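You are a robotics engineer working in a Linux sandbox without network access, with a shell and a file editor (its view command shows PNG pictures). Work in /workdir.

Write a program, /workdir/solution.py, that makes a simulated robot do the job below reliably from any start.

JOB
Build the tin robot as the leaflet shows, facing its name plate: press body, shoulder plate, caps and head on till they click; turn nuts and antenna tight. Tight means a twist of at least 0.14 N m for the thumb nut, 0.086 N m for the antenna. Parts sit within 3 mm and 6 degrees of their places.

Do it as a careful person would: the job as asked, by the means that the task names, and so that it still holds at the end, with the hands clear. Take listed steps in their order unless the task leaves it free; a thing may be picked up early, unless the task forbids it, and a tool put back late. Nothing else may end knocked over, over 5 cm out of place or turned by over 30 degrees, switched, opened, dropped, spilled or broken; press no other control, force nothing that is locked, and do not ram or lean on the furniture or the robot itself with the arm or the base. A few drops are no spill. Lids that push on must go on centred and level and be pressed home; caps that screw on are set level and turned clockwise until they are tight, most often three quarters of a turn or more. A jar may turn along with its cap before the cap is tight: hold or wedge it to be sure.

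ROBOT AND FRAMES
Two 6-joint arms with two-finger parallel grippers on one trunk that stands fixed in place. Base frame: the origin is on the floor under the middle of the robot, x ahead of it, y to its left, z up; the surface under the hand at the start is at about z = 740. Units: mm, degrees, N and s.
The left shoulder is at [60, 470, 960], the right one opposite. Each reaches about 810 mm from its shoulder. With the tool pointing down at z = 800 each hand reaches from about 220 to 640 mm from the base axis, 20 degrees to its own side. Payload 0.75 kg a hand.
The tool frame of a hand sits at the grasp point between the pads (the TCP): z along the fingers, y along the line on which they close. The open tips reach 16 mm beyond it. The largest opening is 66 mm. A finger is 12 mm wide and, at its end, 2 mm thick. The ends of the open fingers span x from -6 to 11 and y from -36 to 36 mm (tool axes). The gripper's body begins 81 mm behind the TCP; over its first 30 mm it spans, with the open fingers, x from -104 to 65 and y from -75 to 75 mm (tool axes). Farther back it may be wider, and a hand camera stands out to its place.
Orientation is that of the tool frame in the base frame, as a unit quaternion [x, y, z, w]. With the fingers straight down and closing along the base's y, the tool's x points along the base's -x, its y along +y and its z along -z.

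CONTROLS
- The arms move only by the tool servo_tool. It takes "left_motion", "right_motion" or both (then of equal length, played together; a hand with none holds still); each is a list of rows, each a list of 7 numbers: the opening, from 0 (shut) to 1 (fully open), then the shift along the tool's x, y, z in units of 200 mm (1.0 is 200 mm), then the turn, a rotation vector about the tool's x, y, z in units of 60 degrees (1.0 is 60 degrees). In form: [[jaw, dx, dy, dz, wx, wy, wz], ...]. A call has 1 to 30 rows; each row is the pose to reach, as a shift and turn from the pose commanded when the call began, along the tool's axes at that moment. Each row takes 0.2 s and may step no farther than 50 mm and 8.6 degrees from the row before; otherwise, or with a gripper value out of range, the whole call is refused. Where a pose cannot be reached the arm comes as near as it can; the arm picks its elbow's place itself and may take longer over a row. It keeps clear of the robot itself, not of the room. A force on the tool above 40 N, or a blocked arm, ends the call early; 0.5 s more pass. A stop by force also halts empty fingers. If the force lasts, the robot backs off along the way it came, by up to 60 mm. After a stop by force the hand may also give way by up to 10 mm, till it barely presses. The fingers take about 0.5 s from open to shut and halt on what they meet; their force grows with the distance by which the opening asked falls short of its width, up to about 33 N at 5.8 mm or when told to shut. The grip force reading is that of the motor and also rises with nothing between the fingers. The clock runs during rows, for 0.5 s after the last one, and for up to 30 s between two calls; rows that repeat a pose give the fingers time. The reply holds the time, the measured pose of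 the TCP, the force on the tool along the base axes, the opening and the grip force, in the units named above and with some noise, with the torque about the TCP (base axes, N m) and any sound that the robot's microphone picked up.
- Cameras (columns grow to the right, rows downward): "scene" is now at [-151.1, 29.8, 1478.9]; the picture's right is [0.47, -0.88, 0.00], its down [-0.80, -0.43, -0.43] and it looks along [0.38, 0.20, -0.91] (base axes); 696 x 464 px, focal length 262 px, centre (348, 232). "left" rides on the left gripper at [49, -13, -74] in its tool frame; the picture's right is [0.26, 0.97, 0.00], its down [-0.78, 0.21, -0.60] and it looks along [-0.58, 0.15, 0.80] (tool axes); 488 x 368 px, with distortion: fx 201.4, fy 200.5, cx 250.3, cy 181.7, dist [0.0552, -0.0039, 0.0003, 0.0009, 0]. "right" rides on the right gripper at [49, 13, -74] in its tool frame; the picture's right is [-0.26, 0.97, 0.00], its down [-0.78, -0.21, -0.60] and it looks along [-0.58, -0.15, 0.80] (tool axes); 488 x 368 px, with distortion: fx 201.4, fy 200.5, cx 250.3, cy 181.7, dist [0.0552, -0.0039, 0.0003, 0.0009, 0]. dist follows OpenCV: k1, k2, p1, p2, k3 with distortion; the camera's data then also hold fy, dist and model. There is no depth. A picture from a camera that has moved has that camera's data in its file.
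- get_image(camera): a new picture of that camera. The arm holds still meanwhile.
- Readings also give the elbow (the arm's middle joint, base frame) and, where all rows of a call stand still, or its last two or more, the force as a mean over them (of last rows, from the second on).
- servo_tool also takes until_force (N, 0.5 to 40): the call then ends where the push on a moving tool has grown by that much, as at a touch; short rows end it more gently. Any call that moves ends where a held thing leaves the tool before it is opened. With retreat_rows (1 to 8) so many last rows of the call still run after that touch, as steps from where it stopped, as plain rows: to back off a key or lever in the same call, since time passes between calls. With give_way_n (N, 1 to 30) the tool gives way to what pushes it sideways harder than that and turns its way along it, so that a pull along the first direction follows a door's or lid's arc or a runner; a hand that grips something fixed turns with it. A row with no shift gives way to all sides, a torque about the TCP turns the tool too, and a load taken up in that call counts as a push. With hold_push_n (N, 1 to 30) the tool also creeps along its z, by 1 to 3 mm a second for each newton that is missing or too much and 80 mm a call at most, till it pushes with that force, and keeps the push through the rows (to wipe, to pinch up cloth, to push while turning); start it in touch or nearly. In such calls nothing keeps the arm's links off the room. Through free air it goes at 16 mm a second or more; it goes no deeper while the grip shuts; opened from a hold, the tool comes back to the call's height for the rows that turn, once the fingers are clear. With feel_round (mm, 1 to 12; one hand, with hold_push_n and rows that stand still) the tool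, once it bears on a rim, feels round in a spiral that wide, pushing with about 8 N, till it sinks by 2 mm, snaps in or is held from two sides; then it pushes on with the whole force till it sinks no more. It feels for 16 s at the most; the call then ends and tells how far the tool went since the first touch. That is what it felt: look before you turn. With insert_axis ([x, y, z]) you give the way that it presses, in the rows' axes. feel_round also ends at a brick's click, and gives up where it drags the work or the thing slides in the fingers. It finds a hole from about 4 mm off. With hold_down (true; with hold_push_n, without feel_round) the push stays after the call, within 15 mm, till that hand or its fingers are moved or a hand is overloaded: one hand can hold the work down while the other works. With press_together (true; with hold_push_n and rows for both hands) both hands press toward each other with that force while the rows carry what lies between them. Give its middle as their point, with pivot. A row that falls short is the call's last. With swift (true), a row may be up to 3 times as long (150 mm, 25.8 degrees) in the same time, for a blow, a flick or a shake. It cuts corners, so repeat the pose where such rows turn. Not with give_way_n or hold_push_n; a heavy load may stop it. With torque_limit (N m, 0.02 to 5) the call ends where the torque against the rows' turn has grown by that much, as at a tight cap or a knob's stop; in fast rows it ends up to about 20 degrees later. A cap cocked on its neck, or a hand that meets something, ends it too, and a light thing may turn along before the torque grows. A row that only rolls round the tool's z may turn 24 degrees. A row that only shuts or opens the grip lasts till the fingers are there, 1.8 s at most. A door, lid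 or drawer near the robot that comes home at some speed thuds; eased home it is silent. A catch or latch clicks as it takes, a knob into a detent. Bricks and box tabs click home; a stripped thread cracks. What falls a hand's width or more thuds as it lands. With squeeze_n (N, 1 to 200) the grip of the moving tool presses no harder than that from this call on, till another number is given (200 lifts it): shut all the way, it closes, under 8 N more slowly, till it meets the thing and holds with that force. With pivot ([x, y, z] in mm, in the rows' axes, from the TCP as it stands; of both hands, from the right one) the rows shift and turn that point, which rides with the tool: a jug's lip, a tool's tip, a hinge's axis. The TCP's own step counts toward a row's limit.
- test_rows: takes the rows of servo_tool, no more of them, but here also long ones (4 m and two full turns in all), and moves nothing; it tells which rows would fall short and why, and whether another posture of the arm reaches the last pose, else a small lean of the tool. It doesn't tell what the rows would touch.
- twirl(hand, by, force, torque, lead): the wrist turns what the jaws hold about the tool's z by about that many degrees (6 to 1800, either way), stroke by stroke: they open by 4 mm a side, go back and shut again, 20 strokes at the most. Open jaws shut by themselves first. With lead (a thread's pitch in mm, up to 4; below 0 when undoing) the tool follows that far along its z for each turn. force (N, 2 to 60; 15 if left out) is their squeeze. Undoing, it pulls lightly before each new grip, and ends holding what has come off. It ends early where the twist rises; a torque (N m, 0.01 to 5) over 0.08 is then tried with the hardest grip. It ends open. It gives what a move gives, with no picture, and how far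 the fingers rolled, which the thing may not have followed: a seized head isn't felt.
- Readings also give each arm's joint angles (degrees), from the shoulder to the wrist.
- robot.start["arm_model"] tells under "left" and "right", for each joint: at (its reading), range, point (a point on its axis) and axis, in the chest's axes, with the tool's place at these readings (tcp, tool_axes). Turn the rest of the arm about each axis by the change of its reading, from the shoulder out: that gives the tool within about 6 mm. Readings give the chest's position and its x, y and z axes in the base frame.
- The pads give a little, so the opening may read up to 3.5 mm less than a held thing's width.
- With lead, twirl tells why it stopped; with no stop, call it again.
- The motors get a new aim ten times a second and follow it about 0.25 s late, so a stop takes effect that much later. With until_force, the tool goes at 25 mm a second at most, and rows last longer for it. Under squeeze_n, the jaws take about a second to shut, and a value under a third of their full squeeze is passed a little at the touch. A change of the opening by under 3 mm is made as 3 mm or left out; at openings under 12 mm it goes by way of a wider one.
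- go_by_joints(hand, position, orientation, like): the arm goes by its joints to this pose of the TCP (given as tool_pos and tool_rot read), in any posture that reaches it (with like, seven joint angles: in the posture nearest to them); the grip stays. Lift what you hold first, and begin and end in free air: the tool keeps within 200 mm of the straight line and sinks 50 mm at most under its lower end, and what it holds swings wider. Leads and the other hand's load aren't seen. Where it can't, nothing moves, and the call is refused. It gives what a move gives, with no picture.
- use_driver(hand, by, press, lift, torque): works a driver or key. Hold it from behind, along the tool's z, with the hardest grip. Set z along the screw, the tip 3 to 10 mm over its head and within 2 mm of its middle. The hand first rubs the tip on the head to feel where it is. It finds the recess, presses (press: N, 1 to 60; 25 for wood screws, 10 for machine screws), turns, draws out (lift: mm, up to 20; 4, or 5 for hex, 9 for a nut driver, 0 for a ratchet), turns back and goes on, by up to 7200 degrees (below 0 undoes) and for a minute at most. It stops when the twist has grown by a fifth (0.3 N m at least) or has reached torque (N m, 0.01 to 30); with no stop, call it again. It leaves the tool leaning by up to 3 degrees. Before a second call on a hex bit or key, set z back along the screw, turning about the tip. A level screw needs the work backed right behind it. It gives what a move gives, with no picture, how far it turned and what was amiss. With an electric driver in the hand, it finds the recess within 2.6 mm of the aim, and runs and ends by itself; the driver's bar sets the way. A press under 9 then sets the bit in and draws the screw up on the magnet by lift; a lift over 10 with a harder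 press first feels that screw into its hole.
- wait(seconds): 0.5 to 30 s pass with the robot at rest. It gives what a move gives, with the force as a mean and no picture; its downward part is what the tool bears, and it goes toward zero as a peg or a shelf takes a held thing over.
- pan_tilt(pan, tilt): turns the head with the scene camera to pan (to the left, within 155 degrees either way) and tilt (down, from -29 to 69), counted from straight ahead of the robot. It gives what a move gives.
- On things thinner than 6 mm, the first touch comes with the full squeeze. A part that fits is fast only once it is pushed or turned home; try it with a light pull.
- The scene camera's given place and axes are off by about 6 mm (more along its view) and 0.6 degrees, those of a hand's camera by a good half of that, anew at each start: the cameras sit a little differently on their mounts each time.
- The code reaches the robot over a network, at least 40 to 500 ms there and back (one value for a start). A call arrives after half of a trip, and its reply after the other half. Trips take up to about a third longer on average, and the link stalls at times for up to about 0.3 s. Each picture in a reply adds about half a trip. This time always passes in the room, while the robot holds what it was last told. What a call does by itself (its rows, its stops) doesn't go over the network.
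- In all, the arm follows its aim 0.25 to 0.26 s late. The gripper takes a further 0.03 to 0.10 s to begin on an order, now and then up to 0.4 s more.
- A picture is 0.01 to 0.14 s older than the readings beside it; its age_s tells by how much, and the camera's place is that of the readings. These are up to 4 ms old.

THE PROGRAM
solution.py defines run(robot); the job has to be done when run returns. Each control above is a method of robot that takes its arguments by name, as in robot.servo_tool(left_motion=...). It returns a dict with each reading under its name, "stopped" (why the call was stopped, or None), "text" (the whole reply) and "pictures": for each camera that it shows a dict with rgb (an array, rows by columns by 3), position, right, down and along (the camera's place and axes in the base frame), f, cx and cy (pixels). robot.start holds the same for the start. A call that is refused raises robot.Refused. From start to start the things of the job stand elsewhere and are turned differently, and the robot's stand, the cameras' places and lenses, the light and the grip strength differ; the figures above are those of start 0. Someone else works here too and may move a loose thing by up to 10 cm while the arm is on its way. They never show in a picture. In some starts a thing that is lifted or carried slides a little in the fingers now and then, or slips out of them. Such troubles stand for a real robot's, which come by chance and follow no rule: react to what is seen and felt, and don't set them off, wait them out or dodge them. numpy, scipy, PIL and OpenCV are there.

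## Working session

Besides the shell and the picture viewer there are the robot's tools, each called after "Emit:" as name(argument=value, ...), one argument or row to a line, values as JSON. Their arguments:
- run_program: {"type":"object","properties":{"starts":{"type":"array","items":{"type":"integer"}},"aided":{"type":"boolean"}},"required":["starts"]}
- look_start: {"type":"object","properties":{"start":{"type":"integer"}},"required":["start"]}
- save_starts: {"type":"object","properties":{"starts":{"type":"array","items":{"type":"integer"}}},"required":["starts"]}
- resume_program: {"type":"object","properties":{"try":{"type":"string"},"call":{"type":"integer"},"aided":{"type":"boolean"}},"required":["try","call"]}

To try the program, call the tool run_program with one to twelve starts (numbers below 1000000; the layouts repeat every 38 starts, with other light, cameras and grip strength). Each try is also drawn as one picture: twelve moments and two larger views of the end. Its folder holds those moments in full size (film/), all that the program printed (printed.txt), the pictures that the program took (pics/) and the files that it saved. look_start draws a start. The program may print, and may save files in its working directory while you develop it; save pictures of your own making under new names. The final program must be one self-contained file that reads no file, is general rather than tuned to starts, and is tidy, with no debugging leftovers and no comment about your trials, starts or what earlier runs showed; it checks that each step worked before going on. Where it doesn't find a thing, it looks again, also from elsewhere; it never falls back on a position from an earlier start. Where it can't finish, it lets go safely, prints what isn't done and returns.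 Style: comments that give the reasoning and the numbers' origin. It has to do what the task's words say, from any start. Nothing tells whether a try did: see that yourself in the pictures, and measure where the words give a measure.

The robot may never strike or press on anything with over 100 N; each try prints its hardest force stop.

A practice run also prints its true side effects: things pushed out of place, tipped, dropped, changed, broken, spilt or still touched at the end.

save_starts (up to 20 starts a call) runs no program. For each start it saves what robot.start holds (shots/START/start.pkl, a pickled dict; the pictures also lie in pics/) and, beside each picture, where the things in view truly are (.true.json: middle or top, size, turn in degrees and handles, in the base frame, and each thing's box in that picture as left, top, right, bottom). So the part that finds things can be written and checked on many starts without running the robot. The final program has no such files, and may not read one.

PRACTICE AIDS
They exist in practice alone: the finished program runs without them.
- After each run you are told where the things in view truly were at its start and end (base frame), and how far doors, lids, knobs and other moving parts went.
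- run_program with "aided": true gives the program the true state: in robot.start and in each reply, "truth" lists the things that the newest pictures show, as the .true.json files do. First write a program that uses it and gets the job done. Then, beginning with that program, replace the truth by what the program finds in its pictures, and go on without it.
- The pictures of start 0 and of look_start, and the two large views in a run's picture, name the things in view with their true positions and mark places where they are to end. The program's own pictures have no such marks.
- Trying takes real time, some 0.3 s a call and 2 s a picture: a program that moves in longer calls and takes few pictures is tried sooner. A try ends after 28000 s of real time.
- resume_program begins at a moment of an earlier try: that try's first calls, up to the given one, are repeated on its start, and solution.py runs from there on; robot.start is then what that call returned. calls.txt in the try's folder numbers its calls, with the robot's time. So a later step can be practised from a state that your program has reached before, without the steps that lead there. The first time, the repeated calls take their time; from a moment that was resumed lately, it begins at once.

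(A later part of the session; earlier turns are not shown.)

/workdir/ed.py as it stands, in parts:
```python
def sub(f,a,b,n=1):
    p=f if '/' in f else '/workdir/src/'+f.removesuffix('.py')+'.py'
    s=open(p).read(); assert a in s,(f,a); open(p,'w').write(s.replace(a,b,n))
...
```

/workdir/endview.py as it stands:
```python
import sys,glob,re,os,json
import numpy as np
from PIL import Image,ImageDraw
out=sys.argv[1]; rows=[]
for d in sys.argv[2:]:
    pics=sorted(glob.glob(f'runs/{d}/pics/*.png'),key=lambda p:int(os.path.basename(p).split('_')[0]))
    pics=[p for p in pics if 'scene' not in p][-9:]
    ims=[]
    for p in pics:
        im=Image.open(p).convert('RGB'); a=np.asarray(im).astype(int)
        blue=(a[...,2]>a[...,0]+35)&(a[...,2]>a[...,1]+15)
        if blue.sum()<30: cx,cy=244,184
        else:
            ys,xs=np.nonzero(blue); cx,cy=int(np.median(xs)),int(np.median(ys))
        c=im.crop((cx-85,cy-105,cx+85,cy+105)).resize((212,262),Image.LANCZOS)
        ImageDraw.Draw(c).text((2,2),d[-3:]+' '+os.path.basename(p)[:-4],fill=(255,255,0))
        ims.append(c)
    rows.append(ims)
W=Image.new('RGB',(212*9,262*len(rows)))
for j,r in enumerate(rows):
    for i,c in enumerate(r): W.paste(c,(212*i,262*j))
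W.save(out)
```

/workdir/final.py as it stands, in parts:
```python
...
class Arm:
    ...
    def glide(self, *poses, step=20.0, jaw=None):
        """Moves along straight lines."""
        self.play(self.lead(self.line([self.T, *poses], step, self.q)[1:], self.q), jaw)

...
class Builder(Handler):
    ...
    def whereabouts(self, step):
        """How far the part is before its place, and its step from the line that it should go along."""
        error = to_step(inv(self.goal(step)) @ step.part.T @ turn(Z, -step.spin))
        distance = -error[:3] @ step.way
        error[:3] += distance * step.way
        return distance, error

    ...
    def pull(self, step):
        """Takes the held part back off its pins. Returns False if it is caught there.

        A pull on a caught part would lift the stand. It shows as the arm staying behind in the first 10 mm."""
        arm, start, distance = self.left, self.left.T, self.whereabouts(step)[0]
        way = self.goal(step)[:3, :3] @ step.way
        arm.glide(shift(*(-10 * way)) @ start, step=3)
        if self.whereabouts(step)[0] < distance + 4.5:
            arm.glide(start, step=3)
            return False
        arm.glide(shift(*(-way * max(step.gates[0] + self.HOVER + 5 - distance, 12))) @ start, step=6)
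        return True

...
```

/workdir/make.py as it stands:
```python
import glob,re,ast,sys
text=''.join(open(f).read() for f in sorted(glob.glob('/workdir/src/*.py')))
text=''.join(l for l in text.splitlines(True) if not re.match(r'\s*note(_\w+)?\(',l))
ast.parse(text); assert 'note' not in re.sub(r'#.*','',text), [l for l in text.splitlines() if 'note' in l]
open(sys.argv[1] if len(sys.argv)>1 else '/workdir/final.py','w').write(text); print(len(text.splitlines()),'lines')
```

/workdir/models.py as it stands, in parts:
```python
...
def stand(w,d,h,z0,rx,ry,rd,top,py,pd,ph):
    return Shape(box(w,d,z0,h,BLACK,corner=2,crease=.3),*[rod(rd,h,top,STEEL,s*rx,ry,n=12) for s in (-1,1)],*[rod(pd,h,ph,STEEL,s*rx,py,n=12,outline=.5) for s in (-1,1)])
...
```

```bash
cd /workdir && cat runs/080_start210/pics/700_left.json | head -40; cat src/j_job.py; grep -n "def read_faces" -A32 src/*.py | head -60
```

```text
{"position": [478.5, 174.9, 1015.9], "right": [0.982, -0.1869, 0.0305], "down": [-0.1652, -0.7667, 0.6204], "along": [-0.0925, -0.6142, -0.7837], "f": 201.4, "cx": 250.3, "cy": 181.7, "fy": 200.5, "dist": [0.0552, -0.0039, 0.0003, 0.0009, 0], "model": "radial", "age_s": 0.053}

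# ---------------------------------------------------------------------------
# The job: the leaflet's steps in turn, each tried again from a fresh look when it fails.
# ---------------------------------------------------------------------------

class Job(Builder):
    TRIES = 9

    def open_step(self):
        return next((step for step in self.steps if not step.done), None)

    def choose(self, step):
        """The nearest loose part for the step, after a look at the table."""
        kin = [part for part in self.kit if part.kind == step.kind and not part.built]
        self.take_stock([])
        if not any(part in self.parts for part in kin):
            self.take_stock([part.root for part in kin])
        if not any(part in self.parts for part in kin):
            # What fell may be propped up against something, in a way that no draft explains.
            for point in sorted(self.puzzles, key=lambda point: np.linalg.norm(point - kin[0].root.whence))[:2]:
                self.shove(point, min(kin[0].shape.radius, 40))
            raise Trouble('the %s was not found' % step.kind)
        return min((part for part in kin if part in self.parts), key=lambda part: np.linalg.norm(part.centre - self.left.linkage.shoulder))

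    def set_up(self):
        self.take_stock(self.kit)
        if not self.built('stand').guess:
            raise Trouble('the stand was not found')
        self.prepare_site()
        note_stage(self, 'set up')

    def carry_out(self, step):
        """Takes up the step where the last attempt left it."""
        arm, viewers = self.left, []
        if step.begun:
            self.check_stand()
        step.begun = True
        if arm.held and arm.held is not step.part:
            self.put_away(arm)
        if not (step.part and step.part.built):
            if not arm.held:
                step.part = self.choose(step)
                self.fetch(step.part, self.final_grasps(step))
                arm.clicked = False
                note_stage(self, 'held ' + step.kind)
                if arm.thudded:
                    raise Trouble('something was heard to fall')
            viewers = self.put_on(step)
            if step.finish == 'press':
                self.press(step, self.tool_at(step, 0, self.lead))
            if step.finish == 'screw':
                self.seat(step, [0.3, 0.3, 1, 0.3, 0.3, 1], step.stop)
            else:
                self.leave(step)
        elif step.finish == 'screw':
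            if not (self.hover(step) and self.locate(step, [arm])):
                self.look_for(step)
                if not self.hover(step):
                    raise Trouble('the left hand can not get at the %s again' % step.kind)
            self.take_hold(step)
        if step.finish == 'press' and not arm.clicked:
            viewers = []
            self.push_home(step)
        if step.finish == 'screw':
            self.screw(step)
        elif not self.verify(step, viewers):
            self.look_for(step)
        self.park(self.right)
        step.done = True
        note_stage(self, 'done ' + step.kind)

    def look_for(self, step):
        """The part is not seen in its place. If it isn't on the table either, the light has hidden it."""
        part = step.part
        part.built = False
        self.lose(part)
        self.take_stock([part])
        if part.guess:
            step.done = False
            raise Trouble('the %s has fallen off' % part.kind)
        print('The %s is not clearly seen in its place, but it is nowhere else.' % part.kind)
        self.seat(step, [0.7, 0.7, 1.5, 0.7, 0.7, 2.5])

    def straighten(self):
        """Tightening the antenna swings the head round in its neck; the arms have as much play, and the key works out."""
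        for step in reversed(self.steps):
            if step.kind in (*SWINGING, 'key'):
                self.belief.loosen(step.part.guess, [0.7, 0.7, 0.7, 1, 1, 3])
                if not self.verify(step, []) and not step.finish:
                    self.look_for(step)

    def audit(self):
        """Looks the robot over from round about, for what sits loosely on it may have been knocked off."""
        self.check_stand()
        loose, best = [step for step in self.steps if step.done and not step.finish], {}
        parts = [part for part in self.kit if part.built]
        for arm, yaws in product(self.arms, ((-60, -40, -80), (0, 15, -15), (60, 40, 80))):
            q = self.viewpoint(arm, np.mean([part.centre for part in parts], axis=0), yaws, (30, 45, 15))
            if loose and q is not None and not arm.held:
                self.park(arm.other)
                self.travel(arm, q, Arm.FULL)
                for step in loose:
                    self.belief.loosen(step.part.guess, [0.4, 0.4, 0.1, 0.1, 0.1, 0.5])
                found = self.look([arm], parts, reaches=(8, 4, 2), search=24)
                best.update({step: max(found[step.part], best.get(step, 0)) for step in loose
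                             if self.robot_seen and self.seen[step.part] >= 20})
        note('audit', {step.kind: round(share, 2) for step, share in best.items()})
        for step in loose:
            if not (self.verify(step, []) if step.kind == 'key' else best.get(step, 1) > FOUND):
                self.look_for(step)
        self.left.thudded = self.right.thudded = False

    def advance(self):
        """Does the first step that is still open. Returns False if there is none, and a last look finds all in order."""
        step = self.open_step()
        if step is None or self.left.thudded:
            self.audit()
        if step is None:
            self.straighten()
        else:
            self.carry_out(step)
        return step is not None

    def back_off(self, arm):
        """Draws an empty hand out from between things, along its fingers if it can."""
        if arm.jaw < arm.opening + 2:
            arm.grip(arm.opening + 12)
        if self.gaps(arm, arm.balls(), self.obstacles()).min() < 15:
            for T in (arm.T @ shift(0, 0, -35), raised(arm.T, 35)):
                if arm.posture(T, arm.q, 0.5) is not None:
                    arm.glide(T, step=10)
                    break

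    def recover(self, thorough):
        """Brings both hands into free air, empty. What came from the rack can't stand, so it is kept at first."""
        step = self.open_step()
        for arm in self.arms:
            part, feeding = arm.held, False
            if part and step and part is step.part and self.built('stand').guess:
                distance, error = self.whereabouts(step)
                feeding = distance < step.gates[0] + self.HOVER + 3 and np.linalg.norm(error[:3]) < 15
            if part and self.empty(arm):
                # What left the fingers over its pins has most likely slid down them; that is checked later.
                if feeding:
                    self.seat(step, [0.7, 0.7, 1.5, 0.7, 0.7, 2.5], step.stop * (step.finish == 'screw'))
                else:
                    self.lose(part)
            elif part and arm.stops > 1:
                # A load that keeps the arm from moving has caught on something.
                self.lose(part)
            if not arm.held:
                self.back_off(arm)
            elif feeding:
                self.draw_out(step)
        for arm in self.arms:
            if arm.held and (thorough or arm.held.kind not in RACKED):
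                self.put_away(arm)

    def check_stand(self):
        """A mishap may have shifted the stand, so an empty hand's camera measures it anew."""
        stand = self.built('stand')
        if not stand.guess:
            self.take_stock([stand])
        if not stand.guess:
            raise Trouble('the stand was not found')
        for arm in self.arms:
            q = None if arm.held else self.viewpoint(arm, stand.centre, (0, 25, -25, 50, -50), (25, 12, 40))
            if q is not None:
                self.park(arm.other)
                self.travel(arm, q, Arm.FULL)
                self.belief.loosen(stand.guess, [3, 3, 0, 0, 0, 3])
                self.sight(arm, stand, 24)
                return

    def attempt(self, action):
        for tries in range(self.TRIES):
            try:
                if tries:
                    self.recover(tries % 3 == 0)
                return action()
            except (Trouble, ArithmeticError, LookupError, StopIteration, ValueError) as trouble:
                print('Trouble: %s.' % trouble)
                note_error(trouble)
                note_stage(self, 'TROUBLE %s' % trouble)
        raise Trouble('it failed %d times over' % self.TRIES)

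    def finish(self):
        self.recover(True)
        for arm in self.arms:
            self.park(arm)

    def run(self):
        try:
            self.attempt(self.set_up)
            if all(self.attempt(self.advance) for _ in range(2 * len(self.steps))):
                raise Trouble('parts keep falling off')
            print('The robot is built.')
        except Trouble as trouble:
            left = [step.kind for step in self.steps if not step.done] or ['the last check']
            print('Giving up, as %s. Not done: %s.' % (trouble, ', '.join(left)))
        try:
            self.attempt(self.finish)
        except Trouble:
            print('The hands could not be taken clear.')


def run(robot):
    Job(robot).run()
src/g_find.py:295:    def read_faces(self, arm, part):
src/g_find.py-296-        """Gives the part the half turn that its faces speak for. Returns the turns that are still as likely."""
src/g_find.py-297-        ways = [S for S in half_turns(part.kind) if np.max(np.dot(part.ups, (part.T @ S)[2, :3])) > 0.9]
src/g_find.py-298-        own, *others = sightings = self.sightings(arm, [part])
src/g_find.py-299-        for s in sightings:
src/g_find.py-300-            s.place()
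src/g_find.py-301-
src/g_find.py-302-        def tints(F, points, steepest):
src/g_find.py-303-            """Those of the points in the plane F that the camera sees, and their tints."""
src/g_find.py-304-            P = apply(F, np.c_[points, np.zeros(len(points))])
src/g_find.py-305-            uv, distance = arm.picture.project(P), np.linalg.norm(P, axis=1)
src/g_find.py-306-            nearest = np.min([s.cast(P / distance[:, None], 2.0)[0] for s in others], axis=0)
src/g_find.py-307-            seen = (nearest > distance - 1) & arm.picture.inside(uv) & (angle_between(F[:3, 2], -F[:3, 3]) < steepest)
src/g_find.py-308-            return points[seen], sample(arm.picture.tint, uv)[seen]
src/g_find.py-309-
src/g_find.py-310-        def patch(F, width, height, contrast):
src/g_find.py-311-            points, tint = tints(F, np.array(list(product(*[np.arange(-5 - s / 2, 6 + s / 2) for s in (width, height)]))), 75)
src/g_find.py-312-            within, warmth = (np.abs(points) <= [width / 2, height / 2]).all(1), tint[:, 0] - tint[:, 1]
src/g_find.py-313-            if min(within.sum(), (~within).sum()) < 0.5 * width * height:
src/g_find.py-314-                return 0
src/g_find.py-315-            return np.sign(warmth[within].mean() - np.median(warmth[~within]) - contrast)
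src/g_find.py-316-
src/g_find.py-317-        def domed(F):
src/g_find.py-318-            # The crown's top is a little domed and mirrors the lamps as streaks. Seen from above, they leave 0.05
src/g_find.py-319-            # or more over a smooth fit of its tint; its flat bottom leaves 0.012 at the most.
src/g_find.py-320-            face = np.array([p for p in product(range(-13, 14), repeat=2) if 5.5 < math.hypot(*p) < 13])
src/g_find.py-321-            points, tint = tints(F, face, 50)
src/g_find.py-322-            if len(points) < 0.95 * len(face) or abs(part.T[2, 2]) < 0.9:
src/g_find.py-323-                return 0
src/g_find.py-324-            A = np.c_[np.ones(len(points)), points, points ** 2, points.prod(1)]
src/g_find.py-325-            left = np.std(tint[:, 0] - A @ np.linalg.lstsq(A, tint[:, 0], rcond=None)[0])
src/g_find.py-326-            return 1 if left > 0.035 else -1 if left < 0.015 else 0
src/g_find.py-327-
```

```bash
cd /workdir && cat runs/080_start213/printed.txt; grep -n "mean(\|median(" src/*.py | cut -c1-190; cat rp.py | head -40
```

```text
numpy/_core/fromnumeric.py:3860: RuntimeWarning: Mean of empty slice.
  return _methods._mean(a, axis=axis, dtype=dtype,
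numpy/_core/_methods.py:136: RuntimeWarning: invalid value encountered in divide
  ret = um.true_divide(
Trouble: the left arm was stopped: stopped in row 5 (left hand): the held thing left the tool; the commanded pose is now the measured one.
The robot is built.
src/a_geom.py:186:        self.middles = np.repeat([s.vertices.mean(0) for s in items], each, axis=0)
src/c_vision.py:23:        tint = np.dstack([logs[..., 0] - logs[..., 1], logs[..., 2] - logs[..., 1], logs.mean(2)])
src/c_vision.py:26:        self.table_tint = np.median(green, axis=0) if len(green) > 300 or table_tint is None else table_tint
src/c_vision.py:362:             + picture.look_up(outer[use], without) - picture.look_up(outer[use], within)).mean(0) / 2
src/g_find.py:97:                    and view.picture.likeness(main)[blob[:, 1], blob[:, 0]].mean() > 0.12):
src/g_find.py:99:            shifts = blob.mean(0) - uv.mean(0) + np.array(list(product(nudges, nudges))) * math.sqrt(len(uv) * area)
src/g_find.py:177:                draft.move(view, blob.mean(0), turn(Z, yaw) @ rest)
src/g_find.py:229:                spot = view.ground(blob.mean(0), 12)[0]
src/g_find.py:245:                        or grown(blocked, 1)[draft.colours >= 0].mean() > 0.2 * (draft.part.shape.radius > 45)):
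src/g_find.py:315:            return np.sign(warmth[within].mean() - np.median(warmth[~within]) - contrast)
src/g_find.py:409:        return own.any() and grown(opened(~view.green, 2), 4)[window][own].mean() < 0.4
src/g_find.py:416:        return [view.ground(blob.mean(0), 12)[0] for blob in blobs if len(blob) > 7]
src/g_find.py:426:        hidden = (sample(~view.green * np.float32(1), view.pixels(round_about)) * free).reshape(len(grid), -1).mean(1)
src/i_build.py:607:            if len(twists) > 1 and np.mean(twists[-2:]) > step.torque + 0.12:
src/j_job.py:99:            q = self.viewpoint(arm, np.mean([part.centre for part in parts], axis=0), yaws, (30, 45, 15))
from dry import *
import glob
from PIL import Image
def survey(s): return glob.glob('/workdir/runs/06[123]_start%d'%(4180+s))[0]
def frames(run):
    return sorted((f for f in glob.glob(run+'/pics/*.png') if 'scene' not in f and '/000_' not in f),key=lambda f:int(f.split('/')[-1].split('_')[0]))
def at(sc,f):
    d=json.load(open(f[:-4]+'.json')); d['rgb']=np.array(Image.open(f).convert('RGB'))
    arm=sc.left if 'left' in f.split('/')[-1] else sc.right
    arm.picture=Picture(d,arm.picture.table_tint); T=arm.picture.read@inv(arm.told_mount)
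    q=[q for q in arm.linkage.solve(T) if q[4]>0][0]; arm.refine(q,T); arm.opening=66.; arm.other.tool.q=sc.rest_posture(arm.other)
    return arm
def top(sc,label='',hands=(),k=.62):
    im=np.full((int(900*k),int(1400*k),3),235,np.uint8); px=lambda P:np.int32(np.c_[(800-P[:,1])*k,(900-P[:,0])*k])
    g=np.stack(np.meshgrid(np.arange(0,900,10),np.arange(-600,800,10)),-1).reshape(-1,2)
    for p in px(g[sc.beyond_table(g)<0]): cv2.circle(im,tuple(map(int,p)),4,(200,225,200),-1)
    col={RED:(0,0,220),BLUE:(220,80,0),YELLOW:(0,190,220),BRASS:(0,150,180),ORANGE:(0,120,255),BLACK:(40,40,40),STEEL:(150,150,150),CREAM:(190,230,240),WOOD:(90,140,190),FINGER:(0,0,0)}
    for T,sh in sc.fixtures[1:]+[(p.T,p.shape) for p in sc.parts]:
        for so in sh.solids: cv2.fillConvexPoly(im,cv2.convexHull(px(apply(T,so.vertices))),col[so.colour])
    for p in sc.parts:
        if p.kind in('body','head','stand'): cv2.arrowedLine(im,*map(tuple,px(apply(p.T,[p.shape.centre,p.shape.centre+(60*Z if p.kind!='stand' else -70*Y)])).tolist()),(255,0,255),1)
    for a in sc.arms: cv2.circle(im,tuple(px(a.linkage.shoulder[None])[0].tolist()),10,(0,0,0),2)
    for b in hands:
        for p,r in zip(px(b),b[:,3]): cv2.circle(im,tuple(map(int,p)),int(r*k),(0,0,0),1)
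    cv2.putText(im,str(label),(5,20),0,.7,(0,0,0),2); return im
```

```bash
cd /workdir && sed -n 8,60p src/c_vision.py; grep -n "Picture(" src/*.py
```

```text
    return np.clip((x - zero) / (one - zero), 0, 1)


class Picture:
    """One camera picture. Colours are judged against the green table, which takes out the camera's cast."""

    def __init__(self, data, table_tint=None):
        self.rgb = np.asarray(data['rgb'], np.float32)
        self.height, self.width = self.rgb.shape[:2]
        self.f = np.array([data['f'], data.get('fy', data['f'])])
        self.c = np.array([data['cx'], data['cy']]) - PIXEL_CENTRE
        self.dist = np.array(data.get('dist', np.zeros(5)), float)
        axes = np.c_[data['right'], data['down'], data['along']]
        self.read = pose(data['position'], Rotation.from_matrix(axes).as_matrix())
        logs = np.log(cv2.GaussianBlur(self.rgb, (0, 0), 0.6) + 12)
        tint = np.dstack([logs[..., 0] - logs[..., 1], logs[..., 2] - logs[..., 1], logs.mean(2)])
        some = tint[::4, ::4].reshape(-1, 3)
        green = some[(some[:, 0] + some[:, 1] < -0.2) & (np.abs(some[:, 0] - some[:, 1]) < 0.3) & (some[:, 2] > 4)]
        self.table_tint = np.median(green, axis=0) if len(green) > 300 or table_tint is None else table_tint
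        self.tint = tint - self.table_tint
        self.maps = {}

    def project(self, P):
        xy = P[..., :2] / np.maximum(P[..., 2:], 1)
        r2 = np.minimum((xy * xy).sum(-1, keepdims=True), 4)
        k1, k2, p1, p2, k3 = self.dist
        skew = 2 * xy * (xy @ [p2, p1])[..., None] + r2 * [p2, p1]
        return (xy * (1 + r2 * (k1 + r2 * (k2 + r2 * k3))) + skew) * self.f + self.c

    def rays(self, uv):
        uv = np.asarray(uv, float).reshape(-1, 2)
        P = np.c_[(uv - self.c) / self.f, np.ones(len(uv))] * 100
        for _ in range(5):
            P[:, :2] -= (self.project(P) - uv) / self.f * 85
        return P / np.linalg.norm(P, axis=1, keepdims=True)

    def inside(self, uv, border=3):
        return ((uv >= border) & (uv < [self.width - 1 - border, self.height - 1 - border])).all(-1)

    def likeness(self, colour):
        """How much each pixel looks like the colour, from 0 to 1."""
        if colour not in self.maps:
            self.maps[colour] = colour_likeness(colour, *np.moveaxis(self.tint, 2, 0)).astype(np.float32)
        return self.maps[colour]

    def look_up(self, colours, uv):
        """The likeness at rows of points, each row with its own colour."""
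        out = np.zeros(uv.shape[:-1], np.float32)
        for colour in np.unique(colours):
            rows = colours == colour
            out[rows] = sample(self.likeness(colour), uv[rows])
        return out

src/e_arm.py:54:        self.picture = Picture(robot.start['pictures'][side])
src/e_arm.py:115:        self.picture = Picture(reply['pictures'][self.side], self.picture.table_tint)
src/g_find.py:370:        picture = Picture(self.robot.get_image(camera='scene')['pictures']['scene'])
```

```bash
cd /workdir && grep -n "table_tint" src/*.py | cut -c1-150; grep -n "self.pull(\|draw_out(" src/*.py; sed -n 60,252p src/e_arm.py
```

```text
src/c_vision.py:14:    def __init__(self, data, table_tint=None):
src/c_vision.py:26:        self.table_tint = np.median(green, axis=0) if len(green) > 300 or table_tint is None else table_tint
src/c_vision.py:27:        self.tint = tint - self.table_tint
src/e_arm.py:115:        self.picture = Picture(reply['pictures'][self.side], self.picture.table_tint)
src/i_build.py:411:            if not self.draw_out(step):
src/i_build.py:428:    def draw_out(self, step):
src/i_build.py:431:        if not fast and self.pull(step):
src/i_build.py:545:        if not self.pull(step):
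src/j_job.py:155:                self.draw_out(step)
        self.stops = self.failures = 0      # With its present load: early ends of calls, and tries to put it away.
        self.clicked = self.thudded = False
        self.lose_aim()

    @property
    def q(self):
        return self.tool.q

    @property
    def T(self):
        return self.tool.link()[0]

    def refine(self, q, read):
        """The joints are read to 0.1 degree, nearly 1 mm at the hand; the tool's pose tells them ten times finer."""
        T, slopes = self.linkage.slopes(q)
        q = q + np.linalg.solve(slopes.T @ slopes + 0.1 * np.eye(6), slopes.T @ to_step(inv(T) @ read))
        if self.q is not None:
            keep = np.r_[np.ones(18), np.full(6, math.exp(-np.abs(q - self.q).sum() / 150 - 0.002))]
            self.tool.value = self.tool.value * keep
            self.belief.loosen(self.tool, TrueTool.SPREAD * np.sqrt(1 - keep ** 2), keep)
        self.tool.q = q

    def take(self, reply):
        """Takes over the readings of a reply."""
        own = {key[len(self.side) + 1:]: value for key, value in reply.items() if key.startswith(self.side + '_')}
        self.read = pose(own['tool_pos'], Rotation.from_quat(own['tool_rot']).as_matrix())
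        self.refine(np.delete(own['joint angles'], 2), self.read)
        self.opening, self.grip_force = own['opening'], own['gripper_force']
        self.force = np.array(own.get('mean force', own['contact_force']), float)
        self.twist = -self.T[:3, 2] @ own['ft_torque']      # Positive where something resists a clockwise roll.

    def call(self, control, **arguments):
        try:
            reply = getattr(self.robot, control)(**arguments)
        except self.robot.Refused as refusal:
            raise Trouble('%s was refused: %s' % (control, refusal))
        self.take(reply)
        self.other.take(reply)
        self.listen(reply)
        self.stopped = reply['stopped'] or next((key for key in reply if 'out of reach' in key), None)

    def listen(self, reply):
        sounds = reply['text'].partition('heard')[2]
        if 'snap' in sounds or 'click' in sounds:
            self.clicked = self.other.clicked = True
        if 'thud' in sounds:
            self.thudded = self.other.thudded = True

    def shoot(self):
        """Takes a picture. The arm may have crept on since the last reply, which the camera's given place tells.

        That place and the tool's reading differ by a steady offset of about 1 mm along the base's axes. The mount
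        hides it in the hand's first attitude; in others it shows, and is worked out by least squares."""
        reply = self.robot.get_image(camera=self.side)
        self.listen(reply)
        self.picture = Picture(reply['pictures'][self.side], self.picture.table_tint)
        told = self.picture.read @ inv(self.told_mount)
        shown = np.eye(3) - told[:3, :3] @ self.first_axes.T
        self.offset_sums += shown.T @ np.c_[shown, (told - self.read)[:3, 3]]
        offset = np.linalg.solve(self.offset_sums[:, :3], self.offset_sums[:, 3])
        self.refine(self.q, shift(*-shown @ offset) @ told)
        return self.picture

    def balls(self, q=None, opening=None):
        """Balls that fill the arm; those of the fingers come first."""
        q = self.q if q is None else q
        T, _, points = self.linkage.frames(q + self.tool.value[:6])
        links = np.r_[np.linspace(points[3], points[2], 7), np.linspace(points[2], points[1], 5)[1:3]]
        return np.r_[moved(self.tool.at(q)[0], hand_balls(self.opening if opening is None else opening)),
                     np.c_[links, np.full(len(links), self.GIRTH)]]

    def posture(self, T, near=None, spare=4.0):
        """The readings for a true pose, or None. The wrist stays bent one way, clear of its dead point,
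        and the elbow keeps 16 degrees of bend; `spare` degrees are left to the joints' limits."""
        found = [q for q in self.tool.readings(T, spare) if q[4] > 4 + 2 * spare and abs(q[3]) < 110
                 and q[2] - self.linkage.kink > 8 + 2 * spare]
        if not found or near is not None and np.abs(found[0] - near).max() > 60:
            return None
        if T[0, 3] < 330 and T[2, 3] < 920:
            # The robot keeps the hand off its deck by the readings, and as if the fingers were wide open.
            balls = moved(self.linkage.tool(found[0]), hand_balls(self.FULL))
            if DECK.gaps(balls[:, :3], balls[:, 3]).min() < 3 + 1.5 * spare:
                return None
        return found[0]

    def line(self, poses, step, near):
        """Readings along straight lines through true poses, `step` mm apart."""
        path = [near]
        for A, B in zip([poses[0]] + poses, poses):
            span = to_step(inv(A) @ B)
            n = math.ceil(max(np.linalg.norm(span[:3]) / step, np.linalg.norm(span[3:]) / min(6, 1 + step / 3), 1))
            for k in range(1, n + 1):
                path.append(self.posture(blend(A, B, k / n), path[-1], 0.5))
                if path[-1] is None:
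                    raise Trouble('a straight move is out of reach of the %s arm' % self.side)
        return path[1:]

    def command(self, q, lean):
        """The command that brings the joints to rest at q, when they come from the sides that `lean` tells."""
        sag, drag = self.linkage.sag_and_drag(q)
        return q - sag + lean * drag - self.bias

    def lose_aim(self):
        """After a call that set its own course, the command is taken to be where the arm would rest."""
        self.lean, self.sure = np.zeros(6), False
        self.aim = self.command(self.q, self.lean)

    def regain_aim(self):
        """Rows count from the last command, which a move by the joints makes known again. In free air only."""
        T = self.linkage.tool(self.aim)
        with suppress(Trouble):     # Near the other arm it may be refused; the rows then count from a guess.
            self.call('go_by_joints', hand=self.side, position=floats(T[:3, 3]), like=floats(np.insert(self.aim, 2, 0)),
                      orientation=floats(Rotation.from_matrix(T[:3, :3]).as_quat()))
            self.sure, self.calls = not self.stopped, 0

    def split(self, aims):
        """Puts in as many commands as it takes to keep each step within the limits of a row."""
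        out, last = [], self.aim
        for aim in aims:
            n = 1
            while True:
                between = np.linspace(last, aim, n + 1)
                poses = [self.linkage.tool(q) for q in between]
                steps = np.array([to_step(inv(A) @ B) for A, B in zip(poses, poses[1:])])
                excess = max(np.linalg.norm(steps[:, :3], axis=1).max() / self.ROW_SHIFT,
                             np.linalg.norm(steps[:, 3:], axis=1).max() / self.ROW_TURN)
                if excess <= 1:
                    break
                n = max(n + 1, int(n * excess))
            out += list(between[1:])
            last = aim
        return out

    def play(self, aims, jaw=None, **options):
        """Sends rows through these commands, with the opening in mm. Any early end is a Trouble."""
        self.jaw = self.jaw if jaw is None else min(jaw, self.FULL)
        aims = self.split(aims)
        while aims:
            start = inv(self.linkage.tool(self.aim))
            steps = np.array([to_step(start @ self.linkage.tool(aim)) for aim in aims[:30]])
            # A rotation vector wraps round at 180 degrees, so a call ends before that.
            steps = steps[np.logical_and.accumulate(np.linalg.norm(steps[:, 3:], axis=1) < 170)]
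            rows = np.c_[np.full(len(steps), self.jaw / self.FULL), steps / np.repeat([200, 60], 3)]
            self.call('servo_tool', **{self.side + '_motion': floats(rows)}, **options)
            self.aim, aims, self.calls = aims[len(rows) - 1], aims[len(rows):], self.calls + 1
            if self.stopped:
                self.lose_aim()
                self.stops += 1
                raise Trouble('the %s arm was stopped: %s' % (self.side, self.stopped))

    def lead(self, path, last):
        """The commands that draw the joints along a path of readings; a joint that hardly moves keeps its lean."""
        aims = []
        for q in path:
            moving = np.abs(q - last) > 0.15
            self.lean, last = np.where(moving, np.sign(q - last), self.lean), np.where(moving, q, last)
            aims.append(self.command(q, self.lean))
        return aims

    def glide(self, *poses, step=20.0, jaw=None):
        """Moves along straight lines."""
        self.play(self.lead(self.line([self.T, *poses], step, self.q)[1:], self.q), jaw)

    def land(self, start, end, step, jaw=None, free=True):
        """Moves from `start` to `end` so that it arrives within a millimetre.

        A joint stops anywhere within its band of friction, unless it is drawn there from a known side.
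        So every joint is first wound back beyond that band. A landing in free air also teaches the bias."""
        path = self.line([start, end], step, self.q)
        travel = path[-1] - path[0]
        self.lean = np.where(np.abs(travel) > [0.5, 0.1, 0.1, 0.5, 0.5, 0.5], np.sign(travel), [1, 1, 1, 1, 0, 1])
        back = self.command(path[0], -self.lean) - self.lean * np.maximum(0.3 - 0.3 * np.abs(travel), 0)
        self.play([back, back] + [self.command(q, self.lean) for q in path[1:]], jaw)
        if free and self.sure:
            self.bias += 0.3 * np.clip(self.q - path[-1], -0.4, 0.4)

    def bend(self, force):
        """What to add to the command for the tool to push with this force (N, base axes) and in no other way."""
        T, axes, points = self.linkage.frames(self.q)
        return self.GIVE * (np.cross(axes, T[:3, 3] - points) @ force) / 1000

    def grip(self, jaw, **options):
        self.play([self.aim], jaw, **options)

    def roll(self, by, rate, **options):
        """Turns the wrist alone, clockwise by so many degrees, `rate` to a row. Returns whether it was stopped."""
        count = max(math.ceil(abs(by) / rate), 1)
        rows = [[self.jaw / self.FULL, 0, 0, 0, 0, 0, float(by * k / count / 60)] for k in range(1, count + 1)]
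        self.call('servo_tool', **{self.side + '_motion': rows}, **options)
        self.aim = self.aim + [0, 0, 0, 0, 0, by * self.linkage.sign]
        if self.stopped:
            self.lose_aim()
        return bool(self.stopped)
```

```bash
cd /workdir && cp -r src src_bak14 && cp solution.py fallback3.py && python - <<'EOF'
from ed import *
sub('src/c_vision.py',"""        self.table_tint = np.median(green, axis=0) if len(green) > 300 or table_tint is None else table_tint
        self.tint = tint - self.table_tint
""","""        self.table_tint = np.median(green, axis=0) if len(green) > (0 if table_tint is None else 300) else table_tint
        self.tint = tint if self.table_tint is None else tint - self.table_tint
""")
sub('src/i_build.py',"""        A pull on a caught part would lift the stand. It shows as the arm staying behind in the first 10 mm.\"\"\"
""","""        A pull on a caught part would lift the stand. It shows as the arm staying behind in the first 10 mm.
        A part that still rests on top of its pins can't be caught.\"\"\"
""")
sub('src/i_build.py',"""        if self.whereabouts(step)[0] < distance + 4.5:
            arm.glide(start, step=3)""","""        if distance < step.gates[0] - 2 and self.whereabouts(step)[0] < distance + 4.5:
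            arm.glide(start, step=3)""")
EOF
cat ed.py | head; diff -r src src_bak14; python make.py && cmp final.py solution.py; cp final.py solution.py; python -c "import solution" && wc -l solution.py
```

```text
def sub(f,a,b,n=1):
    p=f if '/' in f else '/workdir/src/'+f.removesuffix('.py')+'.py'
    s=open(p).read(); assert a in s,(f,a); open(p,'w').write(s.replace(a,b,n))
def cut(f,a,b,new):
    "replace from the start of a up to the start of b (or the end of file)"
    p=f if '/' in f else '/workdir/src/'+f.removesuffix('.py')+'.py'
    s=open(p).read(); i=s.index(a); j=s.index(b,i+1) if b else len(s); open(p,'w').write(s[:i]+new+s[j:])
diff -r src/c_vision.py src_bak14/c_vision.py
26,27c26,27
<         self.table_tint = np.median(green, axis=0) if len(green) > (0 if table_tint is None else 300) else table_tint
<         self.tint = tint if self.table_tint is None else tint - self.table_tint
---
>         self.table_tint = np.median(green, axis=0) if len(green) > 300 or table_tint is None else table_tint
>         self.tint = tint - self.table_tint
diff -r src/i_build.py src_bak14/i_build.py
418,419c418
<         A pull on a caught part would lift the stand. It shows as the arm staying behind in the first 10 mm.
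<         A part that still rests on top of its pins can't be caught."""
---
>         A pull on a caught part would lift the stand. It shows as the arm staying behind in the first 10 mm."""
423c422
<         if distance < step.gates[0] - 2 and self.whereabouts(step)[0] < distance + 4.5:
---
>         if self.whereabouts(step)[0] < distance + 4.5:
3256 lines
final.py solution.py differ: byte 20282, line 406
3256 solution.py
```

Emit:
run_program(
  starts=[215,216,217,218,219,220],
)

```text
start 215: the program ran to its end; ended at 1958 s after 1059 calls; force stops 0; side effects: none; picture: runs/081_start215/film.png
truly, at the start (base frame, mm): robot stand middle [414.0, -50.0, 790.0], turned -90.0 degrees; robot foot middle [597.0, 232.0, 748.0], turned 99.0 degrees; robot leg middle [301.0, 195.0, 763.0], turned 65.0 degrees; robot foot middle [253.0, -86.0, 748.0], turned -35.0 degrees; robot leg middle [528.0, -100.0, 763.0], turned 54.0 degrees; hip plate middle [303.0, 80.0, 745.0], turned 95.0 degrees; spring motor middle [218.0, 347.0, 757.0], turned -78.0 degrees; chest panel middle [491.0, 260.0, 761.0], turned -85.0 degrees; winding key middle [498.0, 187.0, 763.0], turned -85.0 degrees; robot arm middle [537.0, -278.0, 748.0], turned -2.0 degrees; robot arm middle [363.0, -575.0, 748.0], turned 33.0 degrees; neck ring middle [324.0, -88.0, 745.0], turned 65.0 degrees; crown disc middle [435.0, -282.0, 745.0], turned 175.0 degrees; thumb nut middle [421.0, 149.0, 747.0], turned -126.0 degrees; thumb nut middle [493.0, -175.0, 747.0], turned -146.0 degrees; robot body middle [400.0, 297.0, 768.0], turned -177.0 degrees
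truly, at the end (base frame, mm): robot stand middle [351.0, 232.0, 790.0], turned -66.0 degrees; robot foot middle [355.0, 209.0, 764.0], turned -65.0 degrees; robot leg middle [347.0, 254.0, 795.0], turned 1.0 degrees; robot foot middle [336.0, 250.0, 764.0], turned -66.0 degrees; robot leg middle [366.0, 214.0, 795.0], turned 26.0 degrees; hip plate middle [357.0, 235.0, 823.0], turned 114.0 degrees; chest panel middle [337.0, 227.0, 869.0], turned -66.0 degrees; winding key middle [375.0, 204.0, 869.0], turned -67.0 degrees; robot arm middle [305.0, 268.0, 909.0], turned -66.0 degrees; robot arm middle [347.0, 175.0, 909.0], turned -66.0 degrees; neck ring middle [357.0, 235.0, 906.0], turned 68.0 degrees; crown disc middle [357.0, 235.0, 954.0], turned -178.0 degrees; robot body middle [357.0, 235.0, 859.0], turned -66.0 degrees; shoulder plate middle [357.0, 235.0, 907.0], turned 114.0 degrees; shoulder cap middle [336.0, 282.0, 925.0], turned -106.0 degrees; shoulder cap middle [378.0, 189.0, 925.0], turned -37.0 degrees
Trouble: the ring is not where it was.
The robot is built.

start 216: the program ran to its end; ended at 1866 s after 1025 calls; force stops 0; side effects: none; picture: runs/081_start216/film.png
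truly, at the start (base frame, mm): robot stand middle [557.0, -1.0, 790.0], turned 179.0 degrees; robot foot middle [333.0, 426.0, 748.0], turned 93.0 degrees; robot leg middle [510.0, 106.0, 763.0], turned -115.0 degrees; robot foot middle [430.0, 214.0, 748.0], turned 114.0 degrees; robot leg middle [586.0, 134.0, 763.0], turned -2.0 degrees; hip plate middle [331.0, 344.0, 745.0], turned 129.0 degrees; spring motor middle [335.0, 518.0, 757.0], turned -29.0 degrees; chest panel middle [600.0, 340.0, 761.0], turned -90.0 degrees; winding key middle [600.0, 266.0, 763.0], turned -90.0 degrees; robot arm middle [468.0, -301.0, 748.0], turned 122.0 degrees; robot arm middle [401.0, -139.0, 748.0], turned -149.0 degrees; neck ring middle [421.0, -41.0, 745.0], turned 166.0 degrees; crown disc middle [636.0, -198.0, 745.0], turned 69.0 degrees; thumb nut middle [728.0, 410.0, 747.0], turned -124.0 degrees; thumb nut middle [432.0, 304.0, 747.0], turned -157.0 degrees; robot body middle [549.0, 494.0, 768.0], turned 65.0 degrees
truly, at the end (base frame, mm): robot stand middle [396.0, 189.0, 790.0], turned 106.0 degrees; robot foot middle [406.0, 169.0, 764.0], turned 106.0 degrees; robot leg middle [396.0, 166.0, 795.0], turned -156.0 degrees; robot foot middle [395.0, 212.0, 764.0], turned 106.0 degrees; robot leg middle [384.0, 208.0, 795.0], turned -82.0 degrees; hip plate middle [390.0, 187.0, 823.0], turned 105.0 degrees; winding key middle [377.0, 221.0, 869.0], turned 105.0 degrees; robot arm middle [408.0, 246.0, 909.0], turned 106.0 degrees; robot arm middle [435.0, 147.0, 909.0], turned 106.0 degrees; neck ring middle [390.0, 187.0, 906.0], turned 133.0 degrees; crown disc middle [390.0, 188.0, 955.0], turned 71.0 degrees; robot body middle [390.0, 187.0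, 859.0], turned 105.0 degrees; shoulder plate middle [390.0, 187.0, 907.0], turned 105.0 degrees; shoulder cap middle [403.0, 138.0, 925.0], turned 37.0 degrees; shoulder cap middle [377.0, 236.0, 925.0], turned 74.0 degrees; robot head middle [390.0, 187.0, 940.0], turned 106.0 degrees
Trouble: the antenna is not where it was.
The robot is built.

start 217: the program ran to its end; ended at 1515 s after 926 calls; force stops 0; side effects: none; picture: runs/081_start217/film.png
truly, at the start (base frame, mm): robot stand middle [349.0, 154.0, 790.0], turned -140.0 degrees; robot foot middle [314.0, 352.0, 748.0], turned 64.0 degrees; robot leg middle [444.0, -86.0, 763.0], turned 45.0 degrees; robot foot middle [483.0, 522.0, 748.0], turned -66.0 degrees; robot leg middle [561.0, 85.0, 763.0], turned 130.0 degrees; hip plate middle [326.0, 444.0, 745.0], turned -143.0 degrees; spring motor middle [475.0, 187.0, 757.0], turned 28.0 degrees; chest panel middle [572.0, 406.0, 761.0], turned -92.0 degrees; winding key middle [570.0, 332.0, 763.0], turned -92.0 degrees; robot arm middle [341.0, -311.0, 748.0], turned 4.0 degrees; robot arm middle [548.0, -344.0, 748.0], turned 165.0 degrees; neck ring middle [334.0, -17.0, 745.0], turned -88.0 degrees; crown disc middle [516.0, -21.0, 745.0], turned -117.0 degrees; thumb nut middle [552.0, 258.0, 747.0], turned -73.0 degrees; thumb nut middle [346.0, 572.0, 747.0], turned -8.0 degrees; robot body middle [414.0, 318.0, 768.0], turned 80.0 degrees
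truly, at the end (base frame, mm): robot stand middle [356.0, 212.0, 790.0], turned -128.0 degrees; robot foot middle [365.0, 232.0, 764.0], turned -128.0 degrees; robot leg middle [347.0, 192.0, 795.0], turned 15.0 degrees; robot foot middle [337.0, 198.0, 764.0], turned -128.0 degrees; robot leg middle [374.0, 226.0, 795.0], turned 36.0 degrees; hip plate middle [361.0, 209.0, 823.0], turned 52.0 degrees; chest panel middle [344.0, 223.0, 869.0], turned -129.0 degrees; winding key middle [341.0, 178.0, 869.0], turned -129.0 degrees; robot arm middle [367.0, 270.0, 909.0], turned -129.0 degrees; robot arm middle [303.0, 190.0, 909.0], turned -129.0 degrees; neck ring middle [360.0, 209.0, 906.0], turned -135.0 degrees; crown disc middle [360.0, 209.0, 955.0], turned -143.0 degrees; robot body middle [361.0, 209.0, 859.0], turned -129.0 degrees; shoulder plate middle [361.0, 209.0, 907.0], turned 51.0 degrees; shoulder cap middle [329.0, 169.0, 925.0], turned -108.0 degrees; shoulder cap middle [393.0, 249.0, 925.0], turned -20.0 degrees
The robot is built.

start 218: the program ran to its end; ended at 1798 s after 1007 calls; force stops 0; side effects: none; picture: runs/081_start218/film.png
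truly, at the start (base frame, mm): robot stand middle [483.0, 19.0, 790.0], turned 127.0 degrees; robot foot middle [319.0, 183.0, 748.0], turned -113.0 degrees; robot leg middle [601.0, 358.0, 763.0], turned 167.0 degrees; robot foot middle [328.0, -17.0, 748.0], turned -111.0 degrees; robot leg middle [631.0, 269.0, 763.0], turned 83.0 degrees; hip plate middle [365.0, 382.0, 745.0], turned 25.0 degrees; spring motor middle [320.0, 65.0, 757.0], turned -69.0 degrees; chest panel middle [542.0, 270.0, 761.0], turned -95.0 degrees; winding key middle [535.0, 196.0, 763.0], turned -95.0 degrees; robot arm middle [569.0, -278.0, 748.0], turned 133.0 degrees; robot arm middle [371.0, -336.0, 748.0], turned -53.0 degrees; neck ring middle [497.0, -172.0, 745.0], turned 71.0 degrees; crown disc middle [597.0, -152.0, 745.0], turned -69.0 degrees; thumb nut middle [681.0, 166.0, 747.0], turned -51.0 degrees; thumb nut middle [701.0, 429.0, 747.0], turned -137.0 degrees; robot body middle [412.0, 243.0, 768.0], turned 8.0 degrees
truly, at the end (base frame, mm): robot stand middle [354.0, 206.0, 790.0], turned 95.0 degrees; robot foot middle [361.0, 184.0, 764.0], turned 95.0 degrees; robot leg middle [349.0, 184.0, 795.0], turned 88.0 degrees; robot foot middle [358.0, 228.0, 764.0], turned 95.0 degrees; robot leg middle [346.0, 228.0, 795.0], turned 17.0 degrees; hip plate middle [348.0, 206.0, 823.0], turned -85.0 degrees; winding key middle [341.0, 241.0, 869.0], turned 95.0 degrees; robot arm middle [377.0, 260.0, 909.0], turned 95.0 degrees; robot arm middle [386.0, 158.0, 909.0], turned 95.0 degrees; neck ring middle [348.0, 206.0, 906.0], turned 136.0 degrees; crown disc middle [348.0, 205.0, 954.0], turned -78.0 degrees; robot body middle [348.0, 206.0, 859.0], turned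 95.0 degrees; shoulder plate middle [348.0, 206.0, 907.0], turned -85.0 degrees; shoulder cap middle [353.0, 155.0, 925.0], turned 174.0 degrees; shoulder cap middle [344.0, 257.0, 925.0], turned -149.0 degrees; robot head middle [348.0, 206.0, 940.0], turned 97.0 degrees
The robot is built.

start 219: the program ran to its end; ended at 1620 s after 982 calls; force stops 0; side effects: none; picture: runs/081_start219/film.png
truly, at the start (base frame, mm): robot stand middle [464.0, 150.0, 790.0], turned -90.0 degrees; robot foot middle [585.0, 175.0, 748.0], turned -171.0 degrees; robot leg middle [503.0, 18.0, 763.0], turned -114.0 degrees; robot foot middle [458.0, 504.0, 748.0], turned -52.0 degrees; robot leg middle [352.0, 353.0, 763.0], turned 122.0 degrees; hip plate middle [301.0, 537.0, 745.0], turned 123.0 degrees; spring motor middle [422.0, 385.0, 757.0], turned 95.0 degrees; chest panel middle [601.0, 459.0, 761.0], turned -119.0 degrees; winding key middle [565.0, 395.0, 763.0], turned -119.0 degrees; robot arm middle [362.0, 31.0, 748.0], turned -80.0 degrees; robot arm middle [312.0, -207.0, 748.0], turned 86.0 degrees; neck ring middle [380.0, 193.0, 745.0], turned 97.0 degrees; crown disc middle [286.0, -143.0, 745.0], turned -128.0 degrees; thumb nut middle [539.0, 253.0, 747.0], turned -119.0 degrees; thumb nut middle [255.0, 211.0, 747.0], turned -114.0 degrees; robot body middle [517.0, 615.0, 768.0], turned -152.0 degrees
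truly, at the end (base frame, mm): robot stand middle [400.0, 233.0, 790.0], turned -51.0 degrees; robot foot middle [409.0, 212.0, 764.0], turned -52.0 degrees; robot leg middle [418.0, 219.0, 795.0], turned -164.0 degrees; robot foot middle [381.0, 247.0, 764.0], turned -52.0 degrees; robot leg middle [390.0, 254.0, 795.0], turned 57.0 degrees; hip plate middle [404.0, 237.0, 823.0], turned 129.0 degrees; chest panel middle [387.0, 223.0, 869.0], turned -52.0 degrees; winding key middle [431.0, 208.0, 869.0], turned -51.0 degrees; robot arm middle [346.0, 256.0, 909.0], turned -51.0 degrees; robot arm middle [410.0, 176.0, 909.0], turned -51.0 degrees; neck ring middle [404.0, 237.0, 906.0], turned -33.0 degrees; crown disc middle [404.0, 237.0, 955.0], turned -161.0 degrees; robot body middle [404.0, 237.0, 859.0], turned -51.0 degrees; shoulder plate middle [404.0, 237.0, 907.0], turned -51.0 degrees; shoulder cap middle [436.0, 197.0, 925.0], turned 23.0 degrees; shoulder cap middle [372.0, 276.0, 925.0], turned 77.0 degrees
Trouble: the left arm was stopped: stopped in row 4 (left hand): the held thing left the tool; the commanded pose is now the measured one.
Trouble: the key is not seen in the fingers.
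Trouble: the key is not seen in the fingers.
The robot is built.

start 220: the program ran to its end; ended at 2266 s after 1040 calls; force stops 0; side effects: none; picture: runs/081_start220/film.png
truly, at the start (base frame, mm): robot stand middle [553.0, 38.0, 790.0], turned 93.0 degrees; robot foot middle [399.0, 38.0, 748.0], turned 12.0 degrees; robot leg middle [512.0, 208.0, 763.0], turned -83.0 degrees; robot foot middle [321.0, 42.0, 748.0], turned 121.0 degrees; robot leg middle [367.0, 392.0, 763.0], turned 10.0 degrees; hip plate middle [587.0, 526.0, 745.0], turned -74.0 degrees; spring motor middle [572.0, 419.0, 757.0], turned -93.0 degrees; chest panel middle [595.0, 259.0, 761.0], turned -87.0 degrees; winding key middle [599.0, 186.0, 763.0], turned -87.0 degrees; robot arm middle [591.0, -259.0, 748.0], turned 1.0 degrees; robot arm middle [620.0, -416.0, 748.0], turned 12.0 degrees; neck ring middle [475.0, -123.0, 745.0], turned -140.0 degrees; crown disc middle [534.0, -124.0, 745.0], turned 20.0 degrees; thumb nut middle [542.0, 258.0, 747.0], turned -118.0 degrees; thumb nut middle [348.0, 244.0, 747.0], turned 13.0 degrees; robot body middle [471.0, 319.0, 768.0], turned 88.0 degrees
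truly, at the end (base frame, mm): robot stand middle [424.0, 170.0, 790.0], turned 110.0 degrees; robot foot middle [437.0, 151.0, 764.0], turned 111.0 degrees; robot leg middle [411.0, 188.0, 795.0], turned -152.0 degrees; robot foot middle [422.0, 192.0, 764.0], turned 110.0 degrees; robot leg middle [427.0, 147.0, 795.0], turned -78.0 degrees; hip plate middle [419.0, 168.0, 823.0], turned -70.0 degrees; winding key middle [404.0, 201.0, 869.0], turned 109.0 degrees; robot arm middle [468.0, 132.0, 909.0], turned 110.0 degrees; robot arm middle [433.0, 227.0, 909.0], turned 110.0 degrees; neck ring middle [419.0, 168.0, 906.0], turned -2.0 degrees; crown disc middle [418.0, 167.0, 955.0], turned 175.0 degrees; robot body middle [419.0, 168.0, 859.0], turned 110.0 degrees; shoulder plate middle [419.0, 168.0, 907.0], turned 110.0 degrees; shoulder cap middle [437.0, 120.0, 925.0], turned -154.0 degrees; shoulder cap middle [401.0, 216.0, 925.0], turned -84.0 degrees; robot head middle [419.0, 168.0, 940.0], turned 112.0 degrees
Trouble: the left arm was stopped: stopped in row 4 (left hand): the held thing left the tool; the commanded pose is now the measured one.
Trouble: the left arm was stopped: stopped in row 3 (left hand): the held thing left the tool; the commanded pose is now the measured one.
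The robot is built.
```

```bash
cd /workdir && python endview.py ev081.png 081_start215 081_start216 081_start217 081_start218 081_start219 081_start220
```

```text
(no output)
```

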